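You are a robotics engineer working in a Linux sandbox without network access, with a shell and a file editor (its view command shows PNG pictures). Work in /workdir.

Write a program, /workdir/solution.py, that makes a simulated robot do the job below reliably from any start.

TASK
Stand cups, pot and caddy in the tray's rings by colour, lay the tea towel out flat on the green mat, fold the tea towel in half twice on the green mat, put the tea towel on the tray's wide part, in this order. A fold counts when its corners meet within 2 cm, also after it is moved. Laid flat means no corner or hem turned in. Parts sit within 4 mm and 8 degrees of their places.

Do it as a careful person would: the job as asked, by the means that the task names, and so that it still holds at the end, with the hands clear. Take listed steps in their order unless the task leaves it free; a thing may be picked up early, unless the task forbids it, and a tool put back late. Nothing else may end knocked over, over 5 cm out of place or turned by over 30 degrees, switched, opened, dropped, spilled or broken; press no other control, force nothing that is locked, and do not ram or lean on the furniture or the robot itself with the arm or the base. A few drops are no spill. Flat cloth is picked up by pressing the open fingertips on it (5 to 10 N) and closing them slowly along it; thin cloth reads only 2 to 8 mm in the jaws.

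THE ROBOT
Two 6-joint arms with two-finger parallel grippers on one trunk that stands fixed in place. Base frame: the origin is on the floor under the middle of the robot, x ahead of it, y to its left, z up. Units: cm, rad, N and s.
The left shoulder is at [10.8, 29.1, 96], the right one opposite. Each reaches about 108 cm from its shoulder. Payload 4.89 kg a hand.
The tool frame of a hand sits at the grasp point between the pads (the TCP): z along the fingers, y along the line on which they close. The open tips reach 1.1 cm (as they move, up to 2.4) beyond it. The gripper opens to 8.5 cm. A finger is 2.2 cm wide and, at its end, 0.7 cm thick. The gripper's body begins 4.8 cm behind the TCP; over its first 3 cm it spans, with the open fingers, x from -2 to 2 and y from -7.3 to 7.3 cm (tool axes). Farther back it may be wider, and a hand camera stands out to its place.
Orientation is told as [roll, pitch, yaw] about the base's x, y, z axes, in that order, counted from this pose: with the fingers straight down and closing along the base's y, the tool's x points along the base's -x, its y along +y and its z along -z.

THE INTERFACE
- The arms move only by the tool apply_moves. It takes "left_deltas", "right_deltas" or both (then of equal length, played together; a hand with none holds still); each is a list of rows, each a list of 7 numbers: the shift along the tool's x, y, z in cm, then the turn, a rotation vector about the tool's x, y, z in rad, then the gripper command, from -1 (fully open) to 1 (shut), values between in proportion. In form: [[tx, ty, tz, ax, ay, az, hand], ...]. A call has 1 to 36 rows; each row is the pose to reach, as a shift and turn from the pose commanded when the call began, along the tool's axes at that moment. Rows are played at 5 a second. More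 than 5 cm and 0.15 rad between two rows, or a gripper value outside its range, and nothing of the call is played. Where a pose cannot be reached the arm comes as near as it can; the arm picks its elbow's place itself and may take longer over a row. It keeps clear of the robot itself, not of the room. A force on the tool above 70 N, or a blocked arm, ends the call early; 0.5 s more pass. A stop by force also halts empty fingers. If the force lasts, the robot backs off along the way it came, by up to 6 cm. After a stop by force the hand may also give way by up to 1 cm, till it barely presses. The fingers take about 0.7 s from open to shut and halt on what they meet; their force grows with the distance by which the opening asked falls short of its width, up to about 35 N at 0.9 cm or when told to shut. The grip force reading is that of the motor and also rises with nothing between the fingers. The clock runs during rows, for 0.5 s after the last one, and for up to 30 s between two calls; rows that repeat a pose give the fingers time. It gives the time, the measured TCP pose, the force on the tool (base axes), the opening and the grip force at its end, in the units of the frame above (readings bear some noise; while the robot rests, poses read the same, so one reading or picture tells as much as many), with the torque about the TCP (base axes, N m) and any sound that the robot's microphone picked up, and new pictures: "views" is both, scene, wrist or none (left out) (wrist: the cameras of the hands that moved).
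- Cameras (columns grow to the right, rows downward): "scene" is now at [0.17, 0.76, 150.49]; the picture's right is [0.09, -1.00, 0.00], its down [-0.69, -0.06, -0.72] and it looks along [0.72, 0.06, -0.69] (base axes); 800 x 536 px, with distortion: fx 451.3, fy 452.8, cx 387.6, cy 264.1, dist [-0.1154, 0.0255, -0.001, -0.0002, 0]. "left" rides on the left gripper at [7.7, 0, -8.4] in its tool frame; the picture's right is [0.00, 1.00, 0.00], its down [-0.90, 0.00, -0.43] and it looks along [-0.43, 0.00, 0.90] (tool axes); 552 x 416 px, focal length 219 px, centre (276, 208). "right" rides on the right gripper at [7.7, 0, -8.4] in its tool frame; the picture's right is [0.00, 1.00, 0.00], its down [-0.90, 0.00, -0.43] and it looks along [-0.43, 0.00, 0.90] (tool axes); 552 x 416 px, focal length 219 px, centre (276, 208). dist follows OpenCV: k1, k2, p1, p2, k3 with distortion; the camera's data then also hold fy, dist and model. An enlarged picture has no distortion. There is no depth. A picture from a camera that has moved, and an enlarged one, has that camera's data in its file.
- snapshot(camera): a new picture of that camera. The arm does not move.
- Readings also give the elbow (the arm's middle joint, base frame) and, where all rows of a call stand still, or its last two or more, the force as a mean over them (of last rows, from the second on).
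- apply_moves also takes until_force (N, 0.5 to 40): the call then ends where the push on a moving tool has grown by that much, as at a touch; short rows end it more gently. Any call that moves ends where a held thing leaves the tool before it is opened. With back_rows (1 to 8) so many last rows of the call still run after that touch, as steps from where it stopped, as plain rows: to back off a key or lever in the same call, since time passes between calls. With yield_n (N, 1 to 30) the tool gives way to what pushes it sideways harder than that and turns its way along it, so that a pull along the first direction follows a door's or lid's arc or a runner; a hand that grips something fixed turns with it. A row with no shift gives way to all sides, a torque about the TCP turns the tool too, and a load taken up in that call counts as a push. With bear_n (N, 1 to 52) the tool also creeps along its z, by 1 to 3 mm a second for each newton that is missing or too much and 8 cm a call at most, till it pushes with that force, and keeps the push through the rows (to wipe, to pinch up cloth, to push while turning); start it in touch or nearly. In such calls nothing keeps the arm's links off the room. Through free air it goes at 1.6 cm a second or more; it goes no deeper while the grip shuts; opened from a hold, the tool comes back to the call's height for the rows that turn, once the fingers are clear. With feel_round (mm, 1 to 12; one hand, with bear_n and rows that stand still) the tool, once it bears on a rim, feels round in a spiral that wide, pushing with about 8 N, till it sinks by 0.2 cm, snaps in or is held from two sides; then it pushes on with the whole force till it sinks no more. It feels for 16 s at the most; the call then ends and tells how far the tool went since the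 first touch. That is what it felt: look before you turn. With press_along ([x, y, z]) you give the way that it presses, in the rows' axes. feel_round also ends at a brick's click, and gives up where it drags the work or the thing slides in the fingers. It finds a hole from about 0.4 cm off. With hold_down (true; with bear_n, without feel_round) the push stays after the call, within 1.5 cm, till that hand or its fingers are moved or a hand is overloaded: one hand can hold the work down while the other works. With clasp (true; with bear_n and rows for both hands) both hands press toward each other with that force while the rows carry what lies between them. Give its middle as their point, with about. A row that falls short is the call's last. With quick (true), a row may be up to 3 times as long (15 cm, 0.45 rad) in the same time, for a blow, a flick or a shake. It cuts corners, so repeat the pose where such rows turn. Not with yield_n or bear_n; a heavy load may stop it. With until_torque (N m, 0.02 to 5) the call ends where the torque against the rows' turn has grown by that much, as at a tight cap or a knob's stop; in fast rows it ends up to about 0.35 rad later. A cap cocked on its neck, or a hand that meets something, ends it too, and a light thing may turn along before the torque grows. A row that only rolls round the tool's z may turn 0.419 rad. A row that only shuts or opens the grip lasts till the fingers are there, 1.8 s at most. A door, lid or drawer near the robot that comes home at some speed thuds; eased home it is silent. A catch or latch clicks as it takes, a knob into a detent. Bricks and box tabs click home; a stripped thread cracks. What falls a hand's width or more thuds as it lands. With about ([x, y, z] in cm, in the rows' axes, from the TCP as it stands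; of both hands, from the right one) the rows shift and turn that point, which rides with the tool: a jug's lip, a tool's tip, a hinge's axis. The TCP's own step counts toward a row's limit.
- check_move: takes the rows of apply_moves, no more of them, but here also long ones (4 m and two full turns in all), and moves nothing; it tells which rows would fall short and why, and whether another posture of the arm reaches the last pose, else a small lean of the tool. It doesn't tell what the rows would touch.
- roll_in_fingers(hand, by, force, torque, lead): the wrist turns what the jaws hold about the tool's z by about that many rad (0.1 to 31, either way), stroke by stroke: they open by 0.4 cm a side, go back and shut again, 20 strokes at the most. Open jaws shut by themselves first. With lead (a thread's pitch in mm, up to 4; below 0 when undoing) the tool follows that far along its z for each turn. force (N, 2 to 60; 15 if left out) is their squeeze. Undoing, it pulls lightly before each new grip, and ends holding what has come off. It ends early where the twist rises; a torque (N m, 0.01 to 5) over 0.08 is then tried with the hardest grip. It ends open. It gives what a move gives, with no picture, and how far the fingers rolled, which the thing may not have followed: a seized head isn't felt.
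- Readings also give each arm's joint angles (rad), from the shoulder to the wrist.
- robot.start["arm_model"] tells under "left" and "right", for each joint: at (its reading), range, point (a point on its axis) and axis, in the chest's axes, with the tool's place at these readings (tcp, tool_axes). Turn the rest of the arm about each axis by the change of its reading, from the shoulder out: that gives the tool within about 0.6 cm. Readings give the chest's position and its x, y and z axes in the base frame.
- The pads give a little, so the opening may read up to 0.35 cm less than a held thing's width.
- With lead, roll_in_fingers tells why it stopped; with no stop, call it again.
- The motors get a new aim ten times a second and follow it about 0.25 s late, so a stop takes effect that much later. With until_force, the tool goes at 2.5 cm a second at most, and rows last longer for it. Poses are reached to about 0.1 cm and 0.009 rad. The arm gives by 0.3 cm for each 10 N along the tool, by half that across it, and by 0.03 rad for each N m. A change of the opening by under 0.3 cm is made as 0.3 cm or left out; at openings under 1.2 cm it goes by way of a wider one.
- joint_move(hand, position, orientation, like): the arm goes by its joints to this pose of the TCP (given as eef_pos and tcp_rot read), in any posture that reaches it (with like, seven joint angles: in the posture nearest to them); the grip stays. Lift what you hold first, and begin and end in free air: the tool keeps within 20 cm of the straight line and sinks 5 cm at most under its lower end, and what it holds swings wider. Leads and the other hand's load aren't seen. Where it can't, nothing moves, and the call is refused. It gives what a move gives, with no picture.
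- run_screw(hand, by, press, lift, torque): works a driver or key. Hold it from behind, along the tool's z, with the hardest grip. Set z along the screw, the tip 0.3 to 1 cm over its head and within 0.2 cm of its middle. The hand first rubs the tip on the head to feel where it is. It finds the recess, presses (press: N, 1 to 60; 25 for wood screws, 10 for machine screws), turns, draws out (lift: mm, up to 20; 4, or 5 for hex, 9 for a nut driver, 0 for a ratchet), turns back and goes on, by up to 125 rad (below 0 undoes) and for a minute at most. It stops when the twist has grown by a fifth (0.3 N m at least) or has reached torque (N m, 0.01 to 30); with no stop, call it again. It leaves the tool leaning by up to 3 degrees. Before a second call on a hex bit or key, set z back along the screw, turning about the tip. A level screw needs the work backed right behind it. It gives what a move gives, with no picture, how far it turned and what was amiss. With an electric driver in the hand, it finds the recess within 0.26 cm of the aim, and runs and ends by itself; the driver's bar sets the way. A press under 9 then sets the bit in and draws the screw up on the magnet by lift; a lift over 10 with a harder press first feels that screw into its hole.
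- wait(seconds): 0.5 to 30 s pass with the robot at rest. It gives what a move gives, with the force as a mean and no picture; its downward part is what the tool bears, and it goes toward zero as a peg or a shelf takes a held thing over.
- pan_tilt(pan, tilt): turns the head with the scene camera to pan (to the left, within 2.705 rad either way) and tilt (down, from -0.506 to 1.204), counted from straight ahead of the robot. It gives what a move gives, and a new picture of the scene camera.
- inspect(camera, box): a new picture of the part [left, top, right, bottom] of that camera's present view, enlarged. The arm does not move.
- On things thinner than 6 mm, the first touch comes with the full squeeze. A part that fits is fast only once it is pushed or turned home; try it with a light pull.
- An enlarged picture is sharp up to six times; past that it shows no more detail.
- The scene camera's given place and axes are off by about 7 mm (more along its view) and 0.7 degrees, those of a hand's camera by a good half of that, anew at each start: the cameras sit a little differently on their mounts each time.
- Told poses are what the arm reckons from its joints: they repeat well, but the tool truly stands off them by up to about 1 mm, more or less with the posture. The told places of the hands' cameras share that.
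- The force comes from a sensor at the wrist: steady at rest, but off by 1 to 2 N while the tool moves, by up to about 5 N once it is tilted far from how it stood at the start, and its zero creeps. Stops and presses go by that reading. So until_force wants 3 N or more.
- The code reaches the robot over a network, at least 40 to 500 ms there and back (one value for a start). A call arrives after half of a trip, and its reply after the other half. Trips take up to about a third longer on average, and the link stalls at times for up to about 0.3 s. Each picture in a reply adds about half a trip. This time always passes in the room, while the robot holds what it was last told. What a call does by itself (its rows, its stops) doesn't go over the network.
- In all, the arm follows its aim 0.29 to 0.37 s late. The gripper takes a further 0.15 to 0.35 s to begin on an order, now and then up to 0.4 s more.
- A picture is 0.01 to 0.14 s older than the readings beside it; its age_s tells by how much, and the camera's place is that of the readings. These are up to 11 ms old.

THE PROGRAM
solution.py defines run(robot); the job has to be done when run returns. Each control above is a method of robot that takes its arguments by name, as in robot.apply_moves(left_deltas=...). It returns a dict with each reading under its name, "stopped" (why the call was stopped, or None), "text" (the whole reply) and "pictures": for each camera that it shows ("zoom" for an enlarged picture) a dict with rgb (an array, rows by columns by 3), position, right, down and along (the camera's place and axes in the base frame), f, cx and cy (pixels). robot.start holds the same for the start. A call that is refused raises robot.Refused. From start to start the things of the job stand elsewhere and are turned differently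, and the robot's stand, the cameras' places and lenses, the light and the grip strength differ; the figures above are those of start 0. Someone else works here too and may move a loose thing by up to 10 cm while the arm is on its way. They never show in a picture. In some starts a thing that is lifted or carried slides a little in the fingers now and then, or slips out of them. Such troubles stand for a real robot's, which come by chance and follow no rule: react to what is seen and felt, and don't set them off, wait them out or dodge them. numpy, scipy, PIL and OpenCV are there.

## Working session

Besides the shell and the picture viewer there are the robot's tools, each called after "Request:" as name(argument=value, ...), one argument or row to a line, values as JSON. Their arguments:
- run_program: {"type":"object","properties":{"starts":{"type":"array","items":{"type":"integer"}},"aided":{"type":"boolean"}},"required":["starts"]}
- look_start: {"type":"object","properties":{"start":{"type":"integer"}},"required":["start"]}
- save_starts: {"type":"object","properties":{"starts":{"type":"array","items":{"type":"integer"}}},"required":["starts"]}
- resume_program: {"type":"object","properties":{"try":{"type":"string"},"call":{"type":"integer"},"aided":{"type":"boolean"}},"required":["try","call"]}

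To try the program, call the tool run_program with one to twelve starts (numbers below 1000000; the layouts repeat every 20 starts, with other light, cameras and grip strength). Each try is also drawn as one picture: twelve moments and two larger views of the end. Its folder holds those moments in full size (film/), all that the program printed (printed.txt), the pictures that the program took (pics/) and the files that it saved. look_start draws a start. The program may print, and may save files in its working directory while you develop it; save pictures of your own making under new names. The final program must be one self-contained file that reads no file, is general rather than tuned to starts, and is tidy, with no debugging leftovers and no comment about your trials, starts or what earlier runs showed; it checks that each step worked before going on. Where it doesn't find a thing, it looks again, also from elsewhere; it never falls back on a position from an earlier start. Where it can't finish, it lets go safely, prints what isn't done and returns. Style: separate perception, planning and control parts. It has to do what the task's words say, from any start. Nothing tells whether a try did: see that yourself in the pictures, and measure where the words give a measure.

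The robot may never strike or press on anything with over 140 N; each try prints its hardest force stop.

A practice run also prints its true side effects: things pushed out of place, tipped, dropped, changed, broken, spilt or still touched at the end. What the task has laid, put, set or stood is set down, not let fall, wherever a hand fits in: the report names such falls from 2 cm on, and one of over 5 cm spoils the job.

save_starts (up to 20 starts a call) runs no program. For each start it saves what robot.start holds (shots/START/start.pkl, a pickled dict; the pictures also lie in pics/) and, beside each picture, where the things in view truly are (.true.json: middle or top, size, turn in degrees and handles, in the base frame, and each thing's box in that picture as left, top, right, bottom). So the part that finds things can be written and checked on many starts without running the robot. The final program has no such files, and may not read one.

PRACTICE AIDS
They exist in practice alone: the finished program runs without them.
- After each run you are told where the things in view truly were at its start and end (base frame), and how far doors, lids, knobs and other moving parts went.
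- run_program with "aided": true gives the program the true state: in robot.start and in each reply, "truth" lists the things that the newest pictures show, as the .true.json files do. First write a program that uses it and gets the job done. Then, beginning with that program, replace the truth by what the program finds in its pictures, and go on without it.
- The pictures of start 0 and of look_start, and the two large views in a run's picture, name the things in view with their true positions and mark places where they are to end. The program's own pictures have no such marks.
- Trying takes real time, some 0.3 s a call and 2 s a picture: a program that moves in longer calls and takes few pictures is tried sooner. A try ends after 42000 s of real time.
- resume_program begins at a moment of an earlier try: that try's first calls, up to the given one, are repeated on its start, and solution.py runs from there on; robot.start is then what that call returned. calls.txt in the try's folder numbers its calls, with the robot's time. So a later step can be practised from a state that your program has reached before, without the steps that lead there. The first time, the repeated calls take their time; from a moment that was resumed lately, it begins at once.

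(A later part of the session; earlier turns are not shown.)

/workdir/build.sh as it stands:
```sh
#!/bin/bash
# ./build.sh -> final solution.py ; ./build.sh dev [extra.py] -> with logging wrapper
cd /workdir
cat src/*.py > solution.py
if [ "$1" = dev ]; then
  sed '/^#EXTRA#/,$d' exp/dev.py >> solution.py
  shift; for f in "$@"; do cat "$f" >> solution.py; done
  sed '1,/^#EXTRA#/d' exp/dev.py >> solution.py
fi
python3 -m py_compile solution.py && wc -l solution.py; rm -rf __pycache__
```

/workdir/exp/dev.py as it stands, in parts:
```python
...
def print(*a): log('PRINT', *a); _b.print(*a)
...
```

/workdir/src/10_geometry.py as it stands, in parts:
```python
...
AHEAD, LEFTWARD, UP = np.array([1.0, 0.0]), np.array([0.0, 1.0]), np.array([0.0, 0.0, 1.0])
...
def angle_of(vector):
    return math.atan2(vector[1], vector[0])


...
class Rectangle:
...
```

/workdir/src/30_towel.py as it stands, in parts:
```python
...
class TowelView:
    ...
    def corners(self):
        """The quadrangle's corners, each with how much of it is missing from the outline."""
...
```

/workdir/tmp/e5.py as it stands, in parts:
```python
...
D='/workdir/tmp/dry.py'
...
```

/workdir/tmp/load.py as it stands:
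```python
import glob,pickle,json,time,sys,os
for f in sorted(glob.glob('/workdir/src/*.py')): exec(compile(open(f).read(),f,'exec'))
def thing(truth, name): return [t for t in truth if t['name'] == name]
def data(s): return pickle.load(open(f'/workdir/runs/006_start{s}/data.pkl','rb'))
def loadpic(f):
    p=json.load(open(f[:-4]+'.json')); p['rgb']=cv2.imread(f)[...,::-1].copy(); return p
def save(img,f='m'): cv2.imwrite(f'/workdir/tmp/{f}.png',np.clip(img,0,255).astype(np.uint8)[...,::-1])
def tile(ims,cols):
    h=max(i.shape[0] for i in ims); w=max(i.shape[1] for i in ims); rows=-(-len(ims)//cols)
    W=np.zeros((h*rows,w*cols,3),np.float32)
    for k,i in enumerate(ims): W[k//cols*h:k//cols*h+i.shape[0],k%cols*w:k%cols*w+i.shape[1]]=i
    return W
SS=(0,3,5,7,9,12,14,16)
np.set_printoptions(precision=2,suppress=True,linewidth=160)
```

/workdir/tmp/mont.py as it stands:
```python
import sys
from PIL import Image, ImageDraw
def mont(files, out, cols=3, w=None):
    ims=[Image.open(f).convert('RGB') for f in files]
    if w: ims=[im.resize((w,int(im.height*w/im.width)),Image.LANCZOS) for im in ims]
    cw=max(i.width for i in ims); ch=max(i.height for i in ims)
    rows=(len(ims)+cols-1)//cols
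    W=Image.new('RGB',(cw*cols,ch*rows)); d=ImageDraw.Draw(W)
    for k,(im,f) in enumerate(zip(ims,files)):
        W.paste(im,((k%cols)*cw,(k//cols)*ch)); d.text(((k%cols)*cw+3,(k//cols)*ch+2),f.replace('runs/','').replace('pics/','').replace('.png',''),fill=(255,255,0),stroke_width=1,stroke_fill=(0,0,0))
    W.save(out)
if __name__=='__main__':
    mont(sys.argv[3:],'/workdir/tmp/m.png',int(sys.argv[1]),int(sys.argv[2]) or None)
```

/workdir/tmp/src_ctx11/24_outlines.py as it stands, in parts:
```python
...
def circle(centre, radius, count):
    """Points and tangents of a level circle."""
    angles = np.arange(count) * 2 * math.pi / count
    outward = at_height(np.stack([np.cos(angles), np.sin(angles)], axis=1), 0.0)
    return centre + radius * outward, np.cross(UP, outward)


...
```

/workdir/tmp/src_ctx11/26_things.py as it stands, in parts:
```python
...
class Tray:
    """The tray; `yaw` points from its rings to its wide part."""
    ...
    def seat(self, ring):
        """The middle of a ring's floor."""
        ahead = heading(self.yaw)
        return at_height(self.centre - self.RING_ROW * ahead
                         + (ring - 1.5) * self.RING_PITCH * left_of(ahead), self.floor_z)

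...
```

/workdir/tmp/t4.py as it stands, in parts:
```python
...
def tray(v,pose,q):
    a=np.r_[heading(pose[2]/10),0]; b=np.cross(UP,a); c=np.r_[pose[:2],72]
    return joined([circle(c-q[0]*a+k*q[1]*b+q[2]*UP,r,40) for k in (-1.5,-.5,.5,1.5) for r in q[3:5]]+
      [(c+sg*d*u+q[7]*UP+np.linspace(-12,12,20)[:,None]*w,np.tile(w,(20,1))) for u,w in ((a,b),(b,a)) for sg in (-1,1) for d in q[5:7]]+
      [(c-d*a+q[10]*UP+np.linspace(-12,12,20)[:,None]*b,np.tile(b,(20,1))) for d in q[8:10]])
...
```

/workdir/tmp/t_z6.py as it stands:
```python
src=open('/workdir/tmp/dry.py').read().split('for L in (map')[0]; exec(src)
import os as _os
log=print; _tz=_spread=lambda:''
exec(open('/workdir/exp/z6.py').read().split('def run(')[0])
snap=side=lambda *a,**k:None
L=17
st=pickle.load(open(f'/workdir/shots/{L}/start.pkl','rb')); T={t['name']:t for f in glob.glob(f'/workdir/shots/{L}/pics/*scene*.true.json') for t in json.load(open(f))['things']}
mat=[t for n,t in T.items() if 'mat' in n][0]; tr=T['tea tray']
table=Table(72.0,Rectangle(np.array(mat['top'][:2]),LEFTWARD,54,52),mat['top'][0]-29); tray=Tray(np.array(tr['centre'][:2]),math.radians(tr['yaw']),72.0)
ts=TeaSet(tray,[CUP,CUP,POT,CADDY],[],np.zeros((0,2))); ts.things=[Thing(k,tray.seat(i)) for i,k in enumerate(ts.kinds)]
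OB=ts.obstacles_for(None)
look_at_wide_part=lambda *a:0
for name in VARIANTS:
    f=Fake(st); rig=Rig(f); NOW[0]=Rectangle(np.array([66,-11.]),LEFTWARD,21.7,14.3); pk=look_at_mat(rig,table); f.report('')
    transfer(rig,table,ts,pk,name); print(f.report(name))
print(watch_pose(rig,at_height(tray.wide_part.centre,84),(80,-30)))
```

```bash
cd /workdir; cat src/10_geometry.py; cat tmp/dry.py
```

```text
# ======================================================================================
# Geometry
# ======================================================================================

AHEAD, LEFTWARD, UP = np.array([1.0, 0.0]), np.array([0.0, 1.0]), np.array([0.0, 0.0, 1.0])
TOOL_DOWN = np.diag([-1.0, 1.0, -1.0])


def unit(vector):
    vector = np.asarray(vector, float)
    return vector / max(np.linalg.norm(vector), 1e-9)


def distance(a, b):
    return float(np.linalg.norm(np.asarray(a, float) - np.asarray(b, float)))


def heading(angle):
    return np.array([math.cos(angle), math.sin(angle)])


def angle_of(vector):
    return math.atan2(vector[1], vector[0])


def left_of(vector):
    return np.array([-vector[1], vector[0]])


def rotated(vector, angle):
    return vector[0] * heading(angle) + vector[1] * left_of(heading(angle))


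def wrap(angle):
    return (angle + math.pi) % (2 * math.pi) - math.pi


def turn_between(first, second):
    return wrap(angle_of(second) - angle_of(first))


def at_height(xy, z):
    """Points of the plane (any leading shape) as 3D points at height z."""
    xy = np.asarray(xy, float)[..., :2]
    return np.concatenate([xy, np.broadcast_to(z, xy.shape[:-1])[..., None]], axis=-1)


def turn(rotation_vector):
    return Rotation.from_rotvec(rotation_vector).as_matrix()


@dataclass
class Pose:
    """A hand's pose: fingers down, turned by yaw, then leaned the way `lean` points and by
    as many rad as it is long. The jaws close across the yaw's heading; the camera sits behind."""
    position: np.ndarray
    yaw: float = 0.0
    lean: np.ndarray = (0.0, 0.0)

    def __post_init__(self):
        self.position, self.lean = np.array(self.position, float), np.array(self.lean, float)
        self.axes = turn(at_height(-left_of(self.lean), 0.0)) @ turn(self.yaw * UP) @ TOOL_DOWN

    @classmethod
    def placing(cls, tool_point, place, yaw, lean):
        """The pose that puts a point given in tool axes at a place."""
        return cls(place - cls(np.zeros(3), yaw, lean).axes @ tool_point, yaw, lean)

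    @classmethod
    def from_axes(cls, position, axes, yaw_near):
        lean = unit(axes[:2, 2]) * math.acos(min(1.0, -axes[2, 2]))
        upright = turn(at_height(left_of(lean), 0.0)) @ axes
        return cls(position, yaw_near + wrap(angle_of(-upright[:, 0]) - yaw_near), lean)

    def place_of(self, tool_points):
        return self.position + np.asarray(tool_points, float) @ self.axes.T

    def shifted(self, shift):
        return Pose(self.position + shift, self.yaw, self.lean)

    def raised_to(self, z):
        return Pose(at_height(self.position, z), self.yaw, self.lean)

    def toward(self, other, share):
        return Pose(self.position + share * (other.position - self.position),
                    self.yaw + share * (other.yaw - self.yaw),
                    self.lean + share * (other.lean - self.lean))

    def turn_to(self, other):
        """An upper bound on the angle turned on the way to another pose."""
        return abs(other.yaw - self.yaw) + distance(other.lean, self.lean)

    def gap_to(self, other):
        return distance(self.position, other.position) + 5.0 * self.turn_to(other)


@dataclass
class Rectangle:
    centre: np.ndarray
    along: np.ndarray
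    length: float
    width: float

    @classmethod
    def around(cls, points):
        """The smallest rectangle round the points; `along` follows its longer side."""
        centre, (first, second), degrees = cv2.minAreaRect(np.float32(points))
        along = heading(math.radians(degrees))
        if first < second:
            first, second, along = second, first, left_of(along)
        return cls(np.array(centre), along, first, second)

    def point(self, along, across):
        """The point at these shares (-1 to 1) of the half length and half width."""
        return (self.centre + along * self.length / 2 * self.along
                + across * self.width / 2 * left_of(self.along))

    def corners(self, grown=0.0):
        return np.array([self.point(a, b) + grown * (a * self.along + b * left_of(self.along))
                         for a, b in ((-1, -1), (1, -1), (1, 1), (-1, 1))])

    def margin(self, points):
        """How far inside the outline each point lies; negative outside."""
        offset = np.asarray(points, float)[..., :2] - self.centre
        return np.minimum(self.length / 2 - np.abs(offset @ self.along),
                          self.width / 2 - np.abs(offset @ left_of(self.along)))


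@dataclass
class Quadrangle:
    """Four corners: near right, far right, far left, near left."""
    corners: np.ndarray

    @classmethod
    def fitting(cls, points):
        """The quadrangle whose sides pass closest to the points of an outline."""
        rough = Rectangle.around(points).corners()
        rough = np.roll(rough, -np.argmin(rough.sum(axis=1)), axis=0)
        fit = optimize.least_squares(lambda values: cls(values.reshape(4, 2)).margin(points),
                                     rough.ravel(), loss="soft_l1", f_scale=0.2)
        return cls(fit.x.reshape(4, 2))

    @property
    def sides(self):
        return list(zip(self.corners, np.roll(self.corners, -1, axis=0)))

    @property
    def depths(self):
        """The lengths of the right and of the left side."""
        return np.array([distance(*side) for side in self.sides[0::2]])

    @property
    def breadths(self):
        """The lengths of the far and of the near side."""
        return np.array([distance(*side) for side in self.sides[1::2]])

    @property
    def diagonals(self):
        """Both diagonals, the shorter one first, each as its left end and its right end."""
        return sorted((self.corners[[2, 0]], self.corners[[3, 1]]), key=lambda ends: distance(*ends))

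    @property
    def heading(self):
        """The direction from the near side's middle to the far side's."""
        return angle_of(self.point(1, 0) - self.point(-1, 0))

    @property
    def bearing(self):
        """The direction from the right side's middle to the left side's."""
        return angle_of(self.point(0, 1) - self.point(0, -1))

    @property
    def skew(self):
        return distance(*self.diagonals[1]) - distance(*self.diagonals[0])

    def point(self, ahead, aside):
        """The point at these shares (-1 to 1) of the way from the middle to the far and left side."""
        return np.array([(1 + a * ahead) * (1 + b * aside) / 4
                         for a, b in ((-1, -1), (1, -1), (1, 1), (-1, 1))]) @ self.corners

    def margin(self, points):
        """How far inside the outline each point lies; negative outside."""
        return np.min([(points - a) @ left_of(unit(b - a)) for a, b in self.sides], axis=0)

    def misfit(self, points):
        """How far at most an outline strays from the sides, away from the corners."""
        away = np.linalg.norm(points[:, None] - self.corners, axis=2).min(axis=1) > 6.0
        return np.abs(self.margin(points[away])).max(initial=0.0)
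exec(open('/workdir/tmp/load.py').read())
Pose.from_readings=classmethod(lambda c,p,r,y: c.from_axes(p,Rotation.from_euler('xyz',r).as_matrix()@TOOL_DOWN,y))
def sill_room(P,rad):
    mx,my=table.mat.centre
    d=np.stack([np.maximum(mx+24.7-P[:,0],0),np.maximum(P[:,1]-my-60.5,0),np.maximum(np.abs(P[:,2]-97)-2.2,0)],1)
    return min((np.linalg.norm(d,axis=1)-rad).min(),(mx+30-P[:,0]-rad).min())
class Ref(Exception): pass
class Fake:
    Refused=Ref
    def __init__(s,start):
        s.start=start; s.r=dict(start); s.t=0; s.n=0; s.arms={h:Arm(start,h) for h in HANDS}
        s.p={h:Pose.from_readings(start[h+'_eef_pos'],start[h+'_tcp_rot'],0) for h in HANDS}; s.maxlean=0; s.gap=99; s.unreach=0; s.low=99; s.room=99; s.sill=99
    def apply_moves(s,**kw):
        s.n+=1; tr={}
        for h in HANDS:
            rows=kw.get(h+'_deltas')
            if rows is None: continue
            assert 1<=len(rows)<=36, len(rows)
            b=s.p[h]; last=b; tr[h]=[]
            if kw.get('until_force')==3.0: rows=rows[:max(1,len(rows)//3)]
            for r in rows:
                pos=b.position+b.axes@r[:3]; ax=b.axes@turn(r[3:6]); assert -1<=r[6]<=1
                assert distance(pos,last.position)<5.0, ('step',distance(pos,last.position))
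                assert Rotation.from_matrix(last.axes.T@ax).magnitude()<0.15, 'turn'
                last=Pose.from_readings(pos,Rotation.from_matrix(ax@TOOL_DOWN).as_euler('xyz'),last.yaw); tr[h].append(last)
                s.maxlean=max(s.maxlean,np.linalg.norm(last.lean)); s.unreach+=not s.arms[h].reaches(last,0.5)
                if not s.arms[h].reaches(last,0.5) and len(sys.argv)>1: print('unreach',h,last.position,last.yaw,last.lean,[f.name for f in traceback.extract_stack()[1:-3]])
                c,rad=hand_shape((1-r[6])/2*8.5); P=last.place_of(c); s.low=min(s.low,np.maximum(np.maximum(P[:,2]-72,69.9-P[:,2])-rad,table.edge_x-P[:,0]-rad).min()); s.room=min(s.room,OB.room_to_posts(OB.posts,P,rad)); s.sill=min(s.sill,sill_room(P,rad))
            s.p[h]=last; n=len(rows)
            s.r[h+'_eef_pos']=list(last.position); s.r[h+'_tcp_rot']=list(Rotation.from_matrix(last.axes@TOOL_DOWN).as_euler('xyz'))
            s.r[h+'_width']=max(0.45,(1-rows[-1][6])/2*8.5); s.r[h+'_joint angles']=[0]*6+[last.yaw/s.arms[h].turns_yaw[6]]
        c,rad=hand_shape(3.0)
        for i in range(n):
            a,b=[(tr[h][i] if h in tr else s.p[h]).place_of(c) for h in HANDS]
            s.gap=min(s.gap,(np.linalg.norm(a[:,None]-b,axis=2)-rad[:,None]-rad).min())
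        s.t+=n*0.2+0.8; s.r['stopped']='force' if kw.get('until_force')==3.0 else None; return dict(s.r)
    def report(s,tag):
        o=f"{tag}: t{s.t:.0f} lean{s.maxlean:.2f} gap{s.gap:.0f} low{s.low:.1f} room{s.room:.1f} sill{s.sill:.1f}"+(f" UNREACH{s.unreach}" if s.unreach else ''); s.t=0;s.maxlean=0;s.gap=99;s.unreach=0;s.low=99;s.room=99; s.sill=99; return o
class FV:
    rgb=None; flip=False
    def __init__(s,rect,ground=(60,130,70)): s.rect=rect; s.g=np.float32(ground)
    def sample(s,im,pts):
        m=s.rect.margin(pts); v=((pts[...,:2]-s.rect.centre)@(s.rect.along if s.flip else left_of(s.rect.along))+14.7)%STRIPE_PITCH<STRIPE_WIDTH
        c=np.where(v[...,None],np.float32([50,80,170]),np.float32([220,220,220])); a=np.clip(m/0.2+.5,0,1)[...,None]
        return np.float32(a*c+(1-a)*s.g), np.ones(m.shape,bool)
NOW=[None]
_lam=look_at_mat
Rig.look=lambda self,cam,fr=None: FV(NOW[0])
sight_tray=lambda *a: None
import traceback
for L in (map(int,sys.argv[1:]) if len(sys.argv)>1 else range(20)):
    st=pickle.load(open(f'/workdir/shots/{L}/start.pkl','rb')); T={t['name']:t for f in glob.glob(f'/workdir/shots/{L}/pics/*scene*.true.json') for t in json.load(open(f))['things']}
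    mat=[t for n,t in T.items() if 'mat' in n][0]; tr=T['tea tray']
    table=Table(72.0,Rectangle(np.array(mat['top'][:2]),LEFTWARD,54,52),mat['top'][0]-29); tray=Tray(np.array(tr['centre'][:2]),math.radians(tr['yaw']),72.0)
    ts=TeaSet(tray,[CUP,CUP,POT,CADDY],[],np.zeros((0,2))); ts.things=[Thing(k,tray.seat(i)) for i,k in enumerate(ts.kinds)]
    OB=ts.obstacles_for(None); f=Fake(st); rig=Rig(f); out=[]
    try:
        rig.park(HANDS); f.report('')
        tw=T['tea towel']; spot=np.array(tw['own_corners'])[:,:2]; spot=spot[np.argmax(spot[:,1])]
        p,_=plan_pinch(rig.arms['left'],spot,-LEFTWARD,72,3.5,TRAIL['left']); take_cloth(rig,{'left':p},table.clear_z); draw_out(rig,table,'left',p); out.append(f.report('fetch'))
        NOW[0]=Rectangle(np.array([table.near_x+15,table.mat.centre[1]]),unit([.35,1]),48,12)
        w=open_further(rig,table,look_at_mat(rig,table),Misses(),[]); out.append(f.report(f'spread{w}'))
        NOW[0]=Rectangle(flat_middle(table),LEFTWARD,43.5,29); tv=look_at_mat(rig,table); ts_=[t for t in tv.tips() if t.place[0]>flat_middle(table)[0]]; tv.tips=lambda: ts_
        w=open_further(rig,table,tv,Misses(),[]); out.append(f.report(f'spread{w}'))
        out=[]; cy=table.mat.centre[1]; FV.flip=False
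        def lk(x,y,al,a,b): NOW[0]=Rectangle(np.array([x,y]),al,a,b); r=look_at_mat(rig,table); return r
        tv=lk(table.near_x+14.5,cy,LEFTWARD,43.5,25); slide_into_place(rig,table,tv,AHEAD); f.report('slide')
        tv=lk(table.near_x+23.5,cy,LEFTWARD,43.3,29.4); assert lies_spread(tv,table) and has_corners_out(tv); flat=tv.quadrangle; f.report('')
        smooth_corners(rig,table,tv); f.report('sm')
        hang_over_edge(rig,table,tv,cy); f.report('strip')
        for g in (4.5,0): slide_cloth(rig,plan_quarter_turn(rig.arms,flat,flat_middle(table)+g*AHEAD,72),3.5,table.clear_z); look_at_mat(rig,table)
        f.report('turn')
        for sg in (1,-1): slide_cloth(rig,plan_squaring(rig.arms,Quadrangle(flat.corners+sg*np.array([[0,0],[0,1],[0,1],[0,0]])),72),3.5,table.clear_z,.25)
        f.report('sq')
        NOW[0]=Rectangle(np.array([table.near_x+17.5,cy-5]),AHEAD,29.4,21.75); FV.flip=True
        half=fold_first(rig,table,flat); out.append(f.report('f1'))
        ym=min(table.left_y-12.8,0); NOW[0]=Rectangle(np.array([table.edge_x-OVERHANG+14.7,ym]),AHEAD,29.4,21.75)
        def sight_far_hem(rig,table,hand,x): NOW[0]=Rectangle(np.array([x-7.3,ym]),LEFTWARD,21.75,14.6); FV.flip=False; return x
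        pk=fold_second(rig,table,half); out.append(f.report('f2'))
        _ppo=plan_packet_overhang
        def plan_packet_overhang(arm,middle,*a):
            NOW[0]=Rectangle(np.array([table.edge_x-PACKET_OVERHANG+10.83,middle[1]]),AHEAD,21.65,14.7); return _ppo(arm,middle,*a)
        _lw=look_at_wide_part
        class OKv: is_folded_to=lambda *a: True
        look_at_wide_part=lambda *a: OKv()
        g,la,_=plan_packet_lay(rig.arms['left'],tray,table.farthest_x); out.append(f'sw{g.swing:.2f} st{la[1][0]-tray.wide_part.centre@g.way:.0f}')
        put_on_tray(rig,table,ts,pk); out.append(f.report('put')); look_at_wide_part=_lw; plan_packet_overhang=_ppo
        look_at_wide_part(rig,tray); free_hands(rig,table); withdraw(rig); f.report('end')
    except Exception as e:
        out.append(repr(e)+' '+' '.join(f.name for f in traceback.extract_tb(e.__traceback__)))
    print(L,table.mat.centre,*out,sep=' | ')
```

```bash
cd /workdir; sed -i "s/^PLAN = .*/PLAN = {39: 'open corner', 40: 'open corner'}/" exp/z6.py; python3 tmp/t_z6.py; ./build.sh dev exp/z6.py; sed -n 1,12p runs/037_start37/calls.txt; sed -n 158,165p runs/037_start37/calls.txt | cut -c1-150
```

```text
VARIANT closed edge
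far [ 73.15 -19.56] want 71.55 -10.999901040963255
start beyond tail 0.5000000000000036
closed edge: t80 lean1.35 gap17 low0.7 room9.7 sill1.4
VARIANT open edge
far [ 73.15 -19.56] want 71.55 -10.999901040963255
start beyond tail 0.5000000000000036
open edge: t78 lean1.35 gap17 low0.7 room9.7 sill1.4
VARIANT closed corner
far [ 73.15 -19.56] want 75.56892240807787 -10.999901040963255
start beyond tail 0.24999999999999645
closed corner: t80 lean1.35 gap8 low0.7 room13.2 sill0.8
VARIANT open corner
far [ 73.15 -19.56] want 75.56892240807787 -10.999901040963255
start beyond tail 0.24999999999999645
open corner: t81 lean1.35 gap8 low0.7 room13.2 sill0.8
Pose(position=array([86.19, -9.98, 88.64]), yaw=1.2709594590075992, lean=array([0.4 , 1.29]))
2708 solution.py
1 2.8 s apply_moves
2 3.1 s snapshot
3 6.3 s apply_moves
4 6.6 s snapshot
5 9.8 s apply_moves
6 18.0 s apply_moves
7 19.4 s apply_moves
8 21.9 s apply_moves
9 26.3 s apply_moves
10 26.6 s snapshot
11 27.1 s snapshot
12 30.4 s apply_moves
158 404.4 s apply_moves
159 406.6 s apply_moves
160 410.4 s apply_moves
161 410.8 s inspect
162 414.2 s apply_moves
163 419.3 s apply_moves
164 421.3 s apply_moves
165 427.5 s apply_moves
```

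Request:
resume_program(
  try="037_start37",
  call=161,
  aided=true,
)

```text
start 37: the program ran to its end; ended at 510 s after 38 calls; force stops 0; side effects: none; picture: runs/039_start37/film.png
truly, at the start (base frame, cm): tea tray middle [95.8, 24.4, 73.0], turned -92.0 degrees; small tea cup middle [70.5, 5.3, 74.6], turned -90.0 degrees; small tea cup middle [90.5, 3.4, 74.6], turned -65.0 degrees; sugar pot middle [62.7, 5.6, 74.8], turned -92.0 degrees; tea caddy middle [81.2, 3.5, 74.8], turned 44.0 degrees; tea towel middle [63.9, 26.6, 74.1], its own corners [[61.7, 40.2, 72.1], [57.3, 31.6, 72.1], [70.2, 13.3, 72.2], [72.6, 16.9, 72.1]], 24% lying open; green mat top [84.0, -25.2, 72.0], turned -90.0 degrees; tray's wide part top [95.7, 20.7, 72.6], turned -92.0 degrees
truly, at the end (base frame, cm): tea tray middle [95.8, 24.4, 73.0], turned -92.0 degrees; small tea cup middle [92.7, 34.6, 75.2], turned -90.0 degrees; small tea cup middle [85.9, 34.8, 75.2], turned -65.0 degrees; sugar pot middle [99.5, 34.5, 75.4], turned -93.0 degrees; tea caddy middle [106.4, 34.2, 75.4], turned 35.0 degrees; tea towel middle [93.0, 19.3, 73.4], its own corners [[84.1, 12.5, 73.4], [83.5, 12.7, 73.1], [83.4, 12.0, 73.0], [84.3, 13.1, 74.0]], 23% lying open; green mat top [84.0, -25.2, 72.0], turned -90.0 degrees; tray's wide part top [95.7, 20.7, 72.6], turned -92.0 degrees; folded yellow t-shirt middle [68.8, -71.4, 75.1], turned 1.0 degrees; folded yellow t-shirt middle [68.5, -71.6, 73.0], turned -1.0 degrees
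truly, parts that move: window handle turns from 0 (shut) to 90 (open) degrees: 0 at the start, 0 to 0 on the way, 0 at the end
```

```bash
cd /workdir; grep -E "SNAP|VARIANT|far|start b|top[0-9]|TROUBLE|take_hem|END" runs/039_start37/log.txt | cut -c1-220; python3 tmp/mont.py 3 640 $(ls runs/039_start37/pics/*zoom.png | sort -V | tail -12)
```

```text
   > look_at_mat top1 area 323 [ 66.06 -11.11] d[14.61 14.53] b[21.62 21.89] skew 0.5 dir 90 mf 0.2 lack [ 0.2  0.3 -0.   0.4] SPREAD [0.6 1.  0.5 0.6 0.5 0.7]
VARIANT open corner
   > look_at_mat top2 area 232 [ 64.84 -12.45] d[10.82 20.21] b[15.04 17.32] skew 7.3 dir 74 mf 0.4 lack [0.2 0.3 0.3 0.3] SPREAD [1.2 0.9 0.4 0.4 1.  1. ]
SNAP overhang ([[50.9, -11.3, 68.8], [52.1, -11.0, 67.8], [51.9, -11.4, 67.3], [51.1, -10.9, 69.3]], 0.26, 73.7) SPREAD [1.2 0.9 0.4 0.4 1.  1. ]
far [ 75.12 -10.92] want 75.52240315375046 -11.110078893467758
   > take_hem (True, [0.43])
SNAP jaws ([[50.1, -11.1, 75.7], [49.9, -10.8, 75.7], [49.8, -11.1, 75.7], [50.3, -10.8, 75.6]], 0.26, 75.7) SPREAD [0.4 0.6 0.4 0.3 0.3 0.4]
start beyond tail -3.552713678800501e-15
SNAP hang ([[92.8, 18.6, 105.5], [92.5, 18.8, 105.5], [92.6, 18.4, 105.4], [92.8, 19.1, 105.4]], 0.11, 105.5) SPREAD [0.4 0.7 0.5 0.4 0.3 0.4]
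SNAP lay ([[103.8, 25.7, 98.4], [103.5, 25.8, 98.4], [103.6, 25.5, 98.3], [103.8, 26.1, 98.3]], 0.1, 98.4) SPREAD [0.3 0.6 0.4 0.3 0.3 0.4]
SNAP lay ([[98.0, 21.9, 96.0], [97.6, 22.0, 96.0], [97.8, 21.7, 95.9], [98.0, 22.3, 95.9]], 0.1, 96.0) SPREAD [0.4 0.6 0.4 0.4 0.3 0.5]
SNAP lay ([[91.7, 17.9, 88.8], [91.4, 18.1, 88.8], [91.5, 17.8, 88.8], [91.7, 18.4, 88.7]], 0.14, 88.8) SPREAD [0.4 0.6 0.5 0.3 0.2 0.4]
SNAP lay ([[85.5, 14.0, 77.6], [85.2, 14.2, 77.7], [85.3, 13.8, 77.7], [85.5, 14.5, 77.4]], 0.22, 77.7) SPREAD [0.4 0.7 0.5 0.4 0.3 0.4]
SNAP laid ([[84.1, 12.5, 73.4], [83.5, 12.7, 73.1], [83.4, 12.0, 73.0], [84.3, 13.1, 74.0]], 0.23, 75.9) SPREAD [0.6 1.4 0.6 0.7 0.9 0.9]
   > look_at_wide_part top3 area 287 [93.35 19.28] d[18.38 21.98] b[15.84 12.87] skew 3.0 dir 84 mf 0.8 lack [-0.1  0.1  1.7  1.2] SPREAD [0.6 1.4 0.6 0.7 0.9 0.9]
END real 1127
```

View /workdir/tmp/m.png

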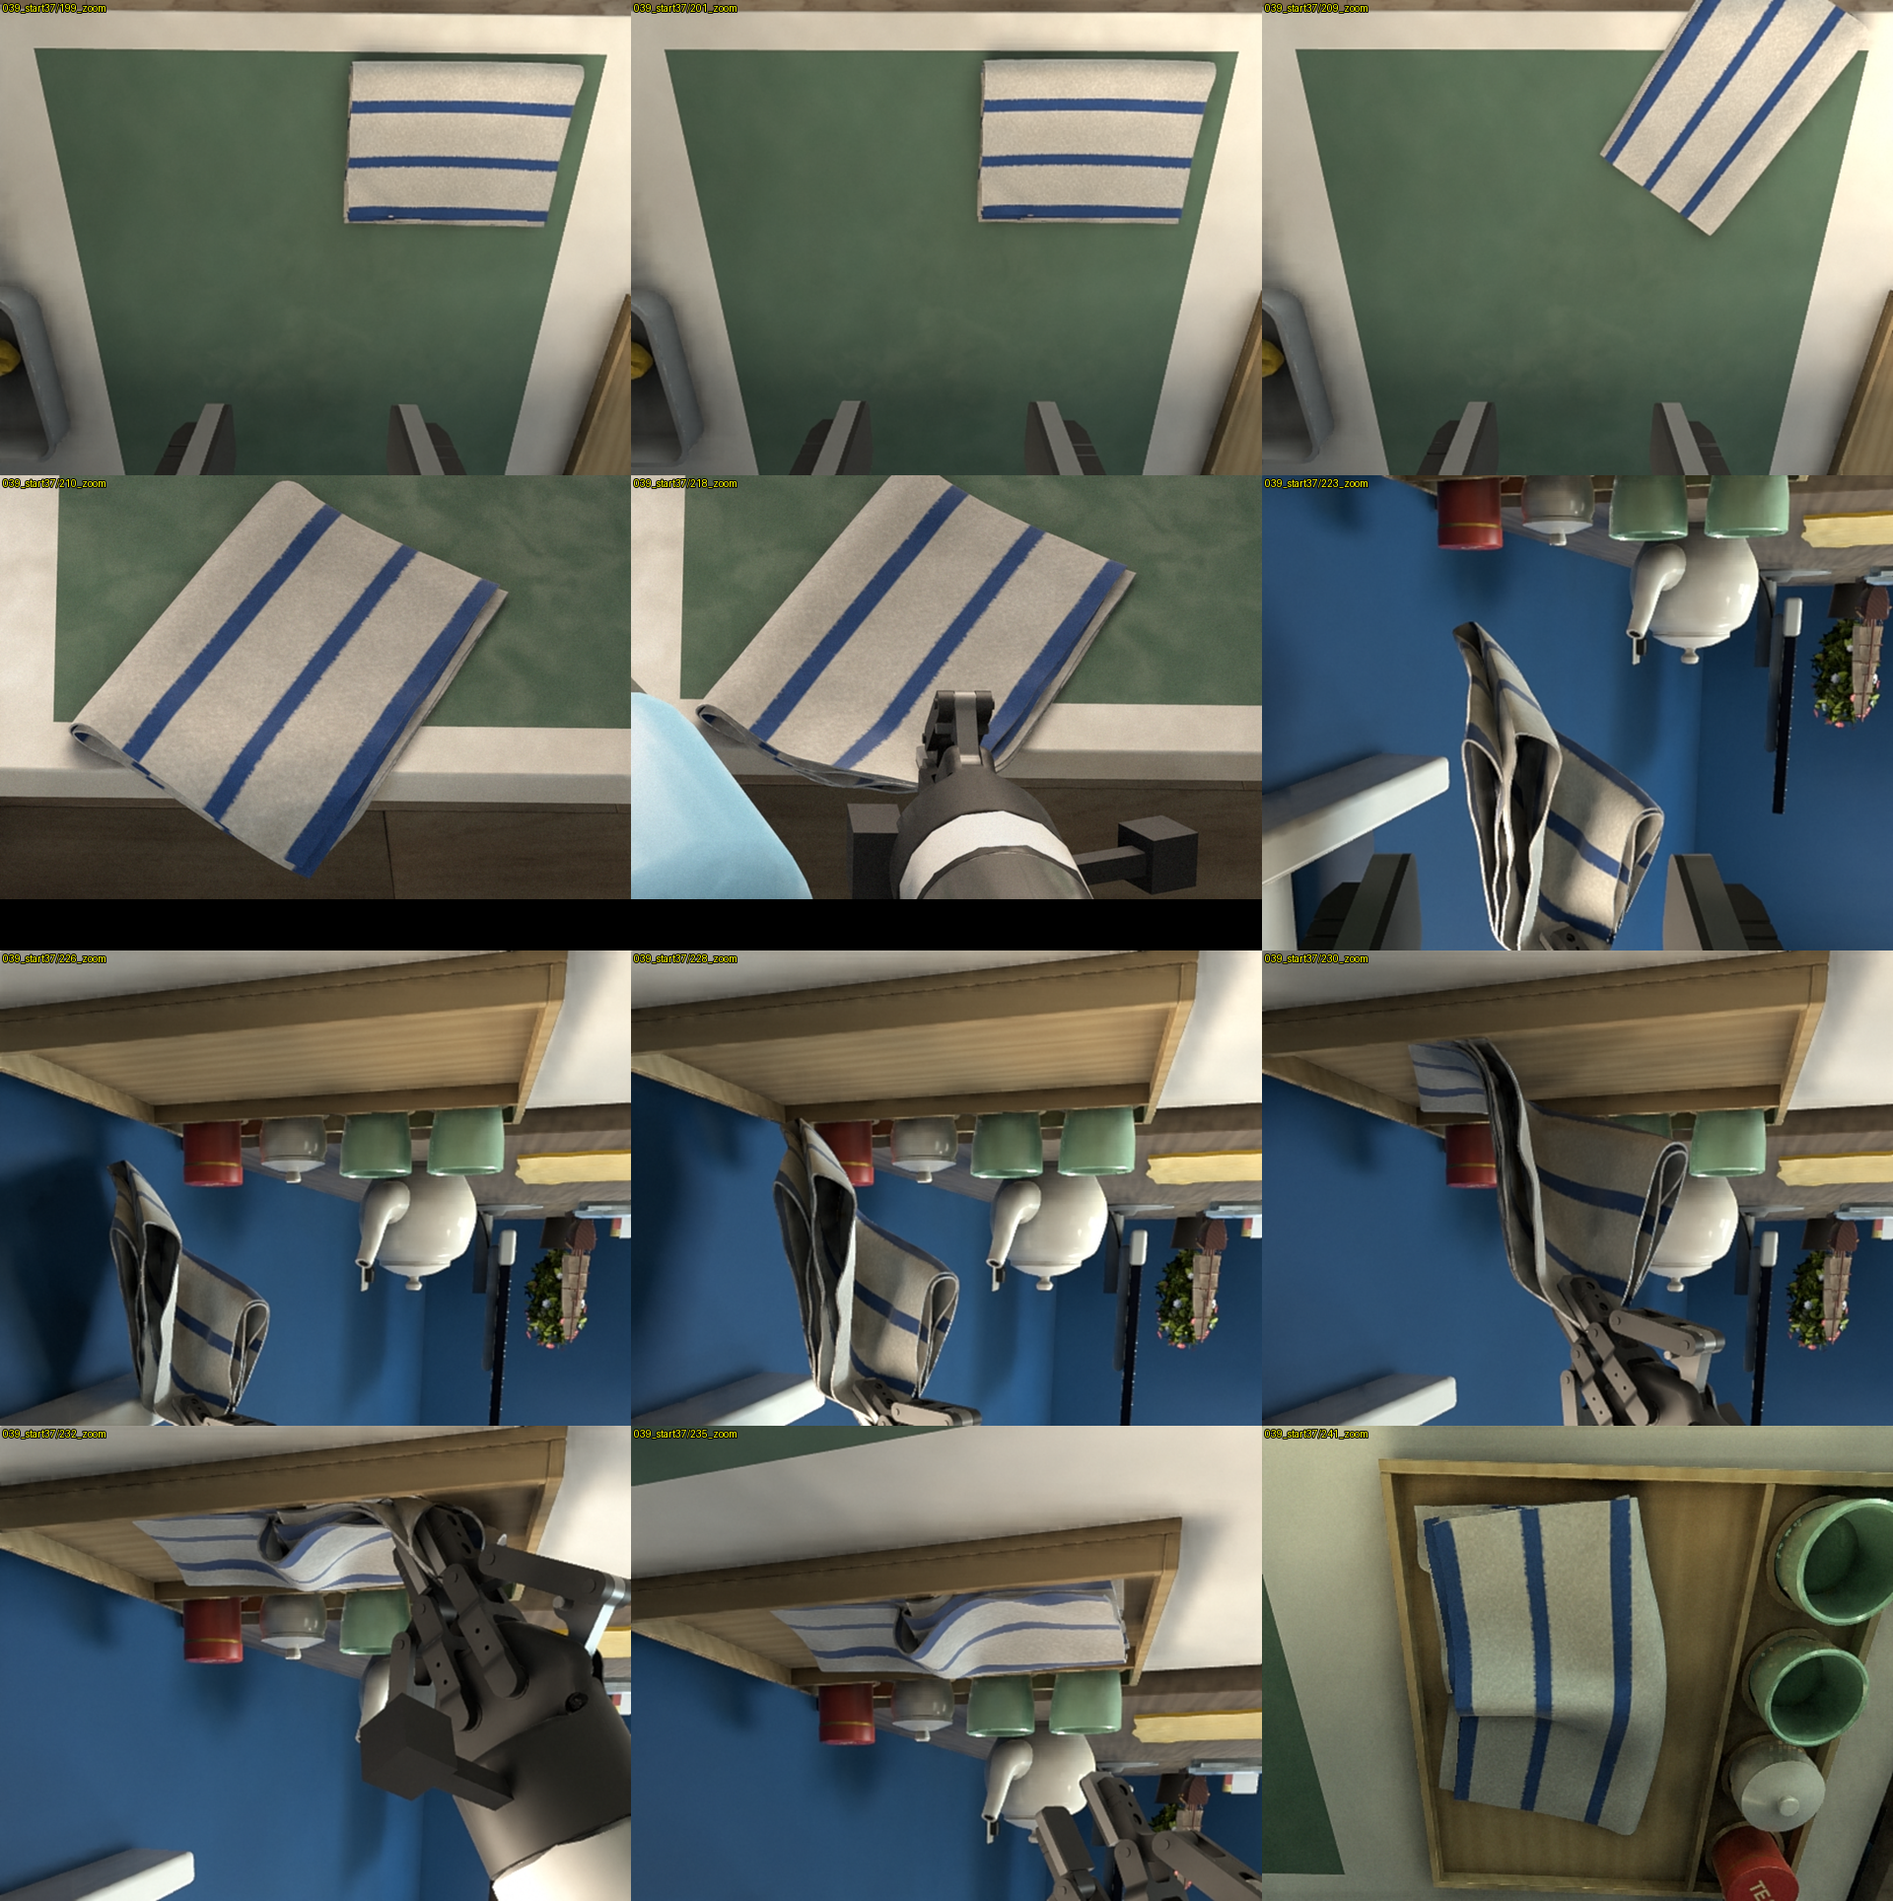

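```bash
cd /workdir; grep -E "SNAP|VARIANT" runs/037_start37/log.txt | cut -c1-200; python3 tmp/mont.py 3 640 $(ls runs/037_start37/pics/*zoom.png | sort -V | tail -9)
```

```text
VARIANT closed edge
SNAP overhang ([[71.5, -3.9, 72.6], [72.1, -4.2, 72.3], [72.0, -3.6, 72.2], [71.3, -4.3, 72.8]], 0.25, 73.8) SPREAD [0.7 1.  0.4 0.6 0.6 0.8]
SNAP jaws ([[71.3, -4.0, 72.6], [71.8, -4.3, 72.3], [71.7, -3.6, 72.2], [71.1, -4.4, 72.8]], 0.25, 75.2) SPREAD [0.6 1.  0.4 0.7 0.6 0.7]
SNAP hang ([[98.9, 25.8, 80.9], [96.9, 26.4, 80.4], [96.1, 25.3, 79.0], [99.3, 26.0, 81.6]], 0.09, 100.5) SPREAD [2.1 3.3 0.4 1.4 2.8 2.4]
SNAP lay ([[109.4, 25.6, 73.8], [107.3, 25.9, 73.2], [106.7, 25.1, 73.0], [109.8, 25.8, 74.4]], 0.09, 93.4) SPREAD [2.1 3.2 0.4 1.  2.7 2.5]
SNAP lay ([[105.1, 26.1, 72.9], [105.1, 26.1, 72.7], [104.4, 26.0, 72.8], [105.7, 25.4, 73.0]], 0.13, 90.9) SPREAD [0.  1.4 0.9 0.7 0.7 0.9]
SNAP lay ([[105.3, 26.7, 73.2], [105.2, 26.7, 72.7], [104.4, 26.6, 72.7], [105.8, 25.9, 73.3]], 0.18, 85.4) SPREAD [0.1 1.6 0.9 0.8 0.9 1. ]
SNAP lay ([[105.9, 26.4, 73.3], [105.8, 26.6, 72.7], [105.1, 26.6, 72.7], [106.0, 25.5, 73.4]], 0.25, 76.8) SPREAD [0.2 1.4 0.9 0.7 0.8 1.1]
SNAP laid ([[105.2, 26.5, 73.2], [105.1, 26.7, 72.7], [104.4, 26.7, 72.7], [105.3, 25.6, 73.4]], 0.26, 75.1) SPREAD [0.2 1.4 0.9 0.7 0.8 1.1]
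```

View /workdir/tmp/m.png

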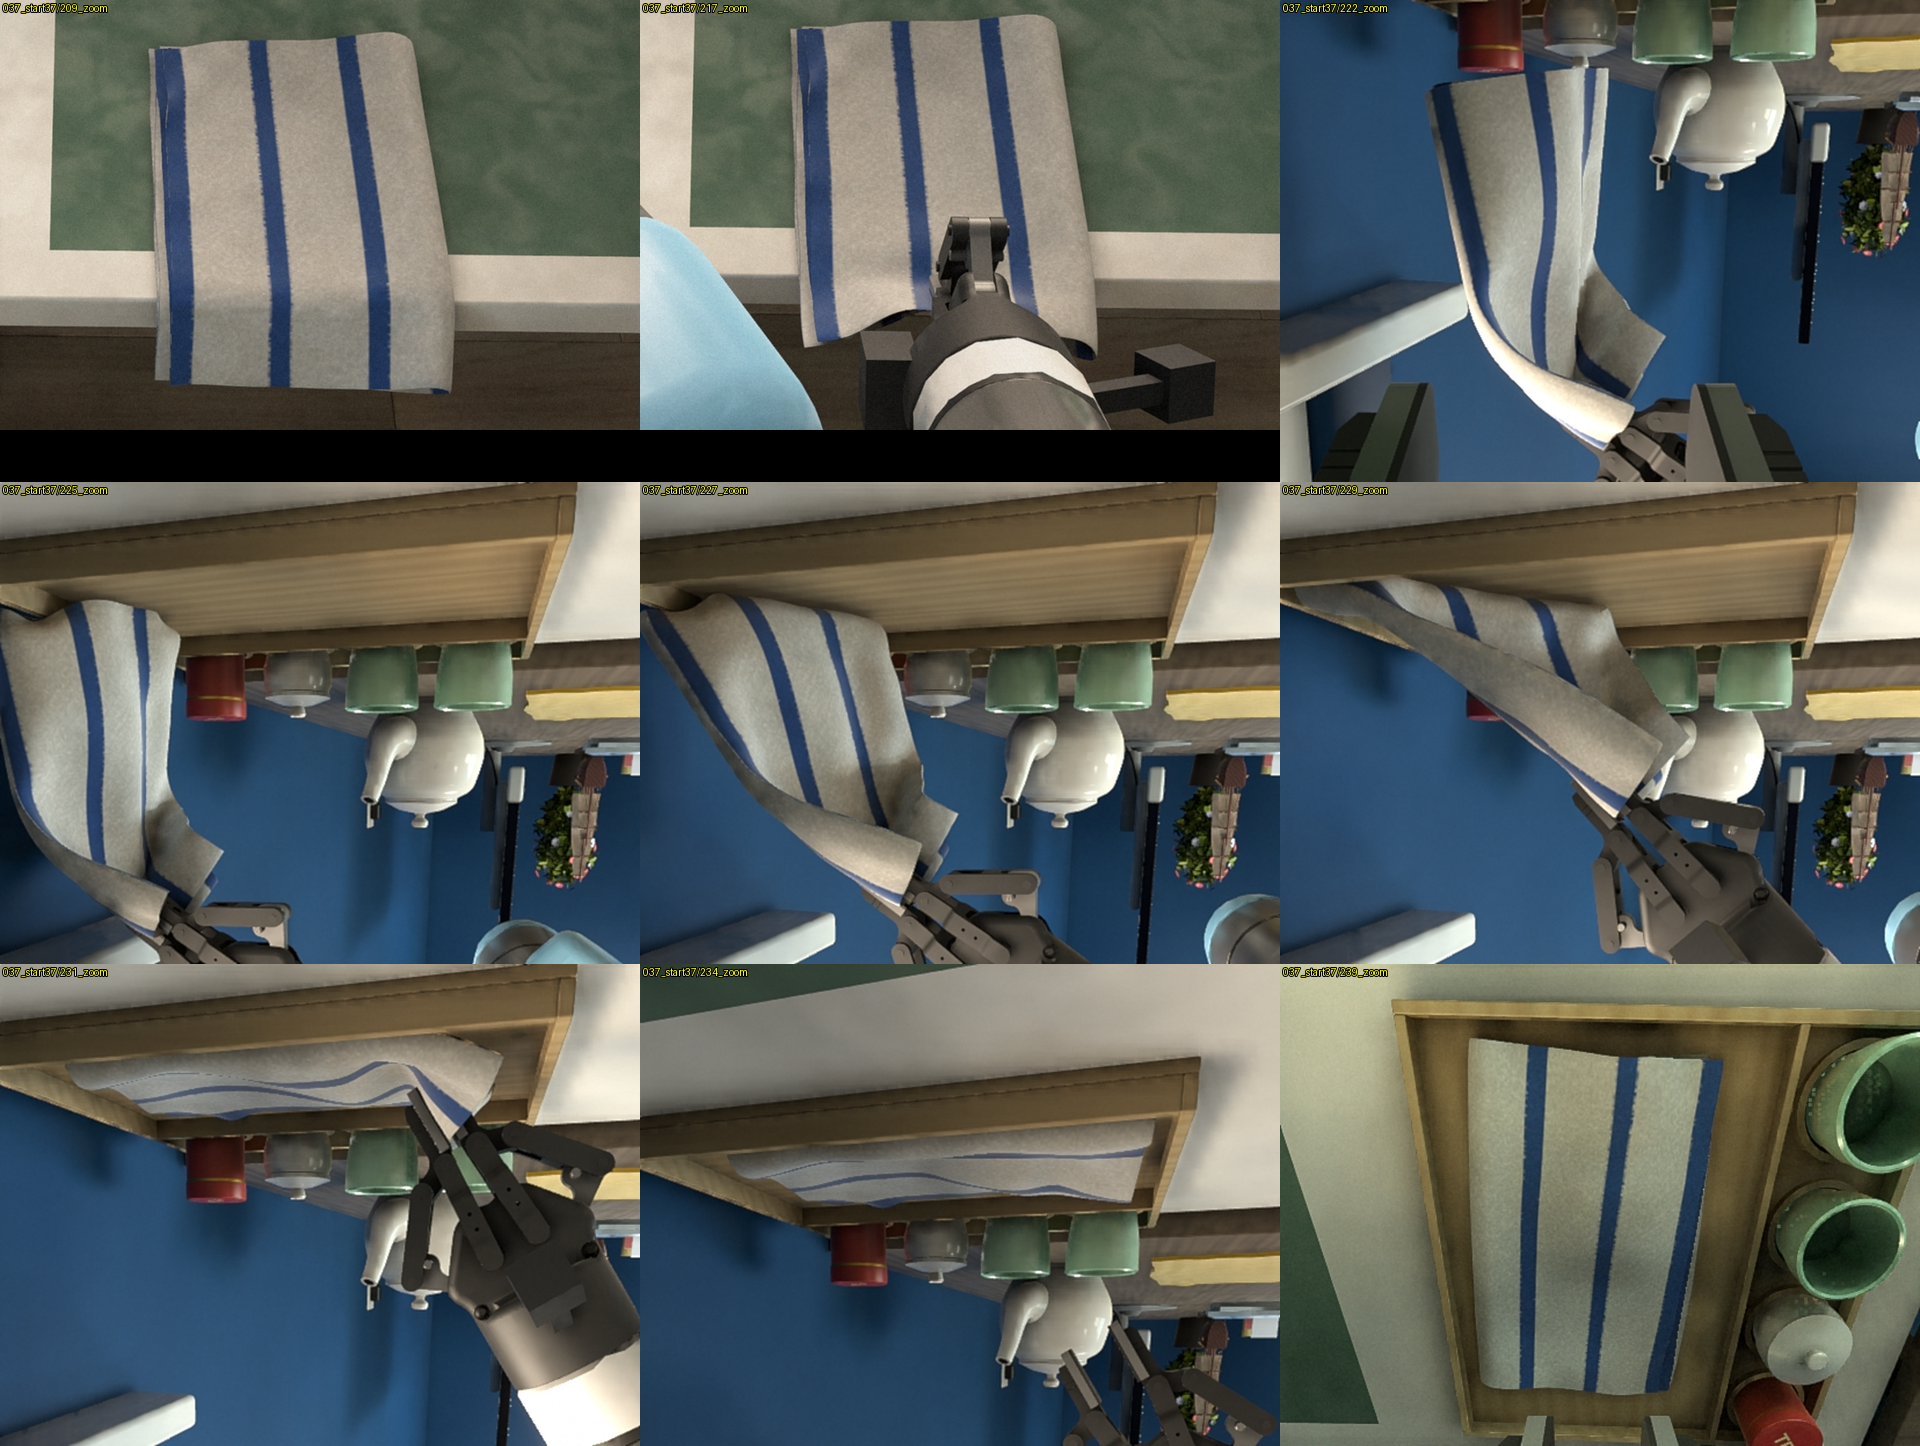

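```bash
cd /workdir; cat > tmp/lay.py <<'E'
exec(open('/workdir/tmp/load.py').read())
im=np.full((4*420,5*390,3),255,np.uint8)
for L in range(20):
    T=[t for f in glob.glob(f'/workdir/shots/{L}/pics/*.true.json') for t in json.load(open(f))['things']]; D={t['name']:t for t in T}
    mat=[t for n,t in D.items() if 'mat' in n][0]; tr=D['tea tray']; tray=Tray(np.array(tr['centre'][:2]),math.radians(tr['yaw']),72.0); w=tray.wide_part
    ox,oy=(L%5)*390,(L//5)*420; P=lambda p:(int(ox+250-p[1]*3),int(oy+400-(p[0]-20)*3.0))
    m=Rectangle(np.array(mat['top'][:2]),LEFTWARD,54,52)
    for r,c in ((m,(0,160,0)),(tray.footprint,(0,80,160)),(w,(0,0,255))): cv2.polylines(im,[np.int32([P(p) for p in r.corners()])],True,c,1)
    for i in range(4): cv2.circle(im,P(tray.seat(i)),9,(0,0,0),1)
    cv2.line(im,P((m.centre[0]-29,80)),P((m.centre[0]-29,-45)),(0,0,0)); cv2.line(im,P((m.centre[0]+30.5,80)),P((m.centre[0]+30.5,-45)),(0,0,0))
    oth=[]
    for n,t in D.items():
        if n in ('tea tray','small tea cup','sugar pot','tea caddy','tea towel') or 'mat' in n or 'wide' in n: continue
        c=t.get('centre') or t.get('top')
        if c and 70<c[2]<95 and -45<c[1]<85 and c[0]<125: oth.append((n,c,t.get('size'))); cv2.circle(im,P(c),4,(255,0,0),-1); cv2.putText(im,n[:14],P(c),0,0.35,(255,0,0))
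    cv2.putText(im,str(L),(ox+5,oy+60),0,0.7,(0,0,0),2)
    rs=tray.seat(0)[:2]+tray.seat(3)[:2]-2*w.centre
    print(L,'mat',m.centre,'wide-mat',np.round(w.centre-m.centre,1),'axis',round(math.degrees(angle_of(w.along))%180),'rings at',round(math.degrees(angle_of(rs))),[(n,np.round(c[:2]-m.centre).tolist()) for n,c,s in oth])
cv2.imwrite('/workdir/tmp/m.png',im)
E
python3 tmp/lay.py | cut -c1-330
```

```text
0 mat [ 89.  -15.2] wide-mat [ 6.  49.1] axis 0 rings at 90 []
1 mat [ 79.  -15.2] wide-mat [13.8 50.5] axis 89 rings at 179 []
2 mat [ 84.  -15.2] wide-mat [14.3 51.8] axis 89 rings at 179 []
3 mat [ 79.  -15.2] wide-mat [11.4 56. ] axis 2 rings at -88 []
4 mat [ 89.  -15.2] wide-mat [ 7.8 54.8] axis 9 rings at -81 []
5 mat [ 84.  -20.2] wide-mat [12.8 52.1] axis 97 rings at -173 [('teapot lid', [9.0, 90.0]), ('microfibre cloth', [-19.0, 98.0]), ('teapot', [9.0, 90.0])]
6 mat [ 84.  -20.2] wide-mat [12.1 51.4] axis 91 rings at -179 [('teapot lid', [9.0, 90.0]), ('microfibre cloth', [-19.0, 98.0]), ('teapot', [9.0, 90.0])]
7 mat [ 84.  -20.2] wide-mat [14.8 51.3] axis 93 rings at -177 [('teapot lid', [9.0, 90.0]), ('teapot', [9.0, 90.0]), ('microfibre cloth', [-19.0, 98.0])]
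8 mat [ 84.  -15.2] wide-mat [14.7 51.6] axis 88 rings at 178 [('teapot lid', [9.0, 90.0]), ('microfibre cloth', [-19.0, 98.0])]
9 mat [ 84.  -10.2] wide-mat [13.7 51.5] axis 93 rings at -177 []
10 mat [ 84.  -10.2] wide-mat [10.6 51.2] axis 89 rings at 179 []
11 mat [ 79.  -15.2] wide-mat [16.7 52.8] axis 94 rings at -176 []
12 mat [ 84.  -15.2] wide-mat [ 4.4 49.9] axis 96 rings at 6 [('teapot lid', [9.0, 90.0]), ('microfibre cloth', [-19.0, 98.0]), ('teapot', [9.0, 90.0])]
13 mat [ 84.  -15.2] wide-mat [11.9 50.3] axis 87 rings at 177 []
14 mat [ 84.  -20.2] wide-mat [ 9.7 53.6] axis 98 rings at 8 []
15 mat [ 84.  -25.2] wide-mat [11.3 51.8] axis 93 rings at -177 [('teapot lid', [9.0, 90.0]), ('teapot', [9.0, 90.0]), ('microfibre cloth', [-19.0, 98.0])]
16 mat [ 79.  -15.2] wide-mat [13.8 55. ] axis 170 rings at -100 []
17 mat [ 84.  -25.2] wide-mat [11.7 45.9] axis 178 rings at 88 [('teapot lid', [9.0, 90.0]), ('teapot', [9.0, 90.0]), ('microfibre cloth', [-19.0, 98.0])]
18 mat [ 84.  -20.2] wide-mat [15.1 50.9] axis 91 rings at -179 []
19 mat [ 79.  -15.2] wide-mat [12.6 51.8] axis 94 rings at -176 [('microfibre cloth', [-19.0, 98.0]), ('teapot lid', [9.0, 90.0]), ('teapot', [9.0, 90.0])]
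```

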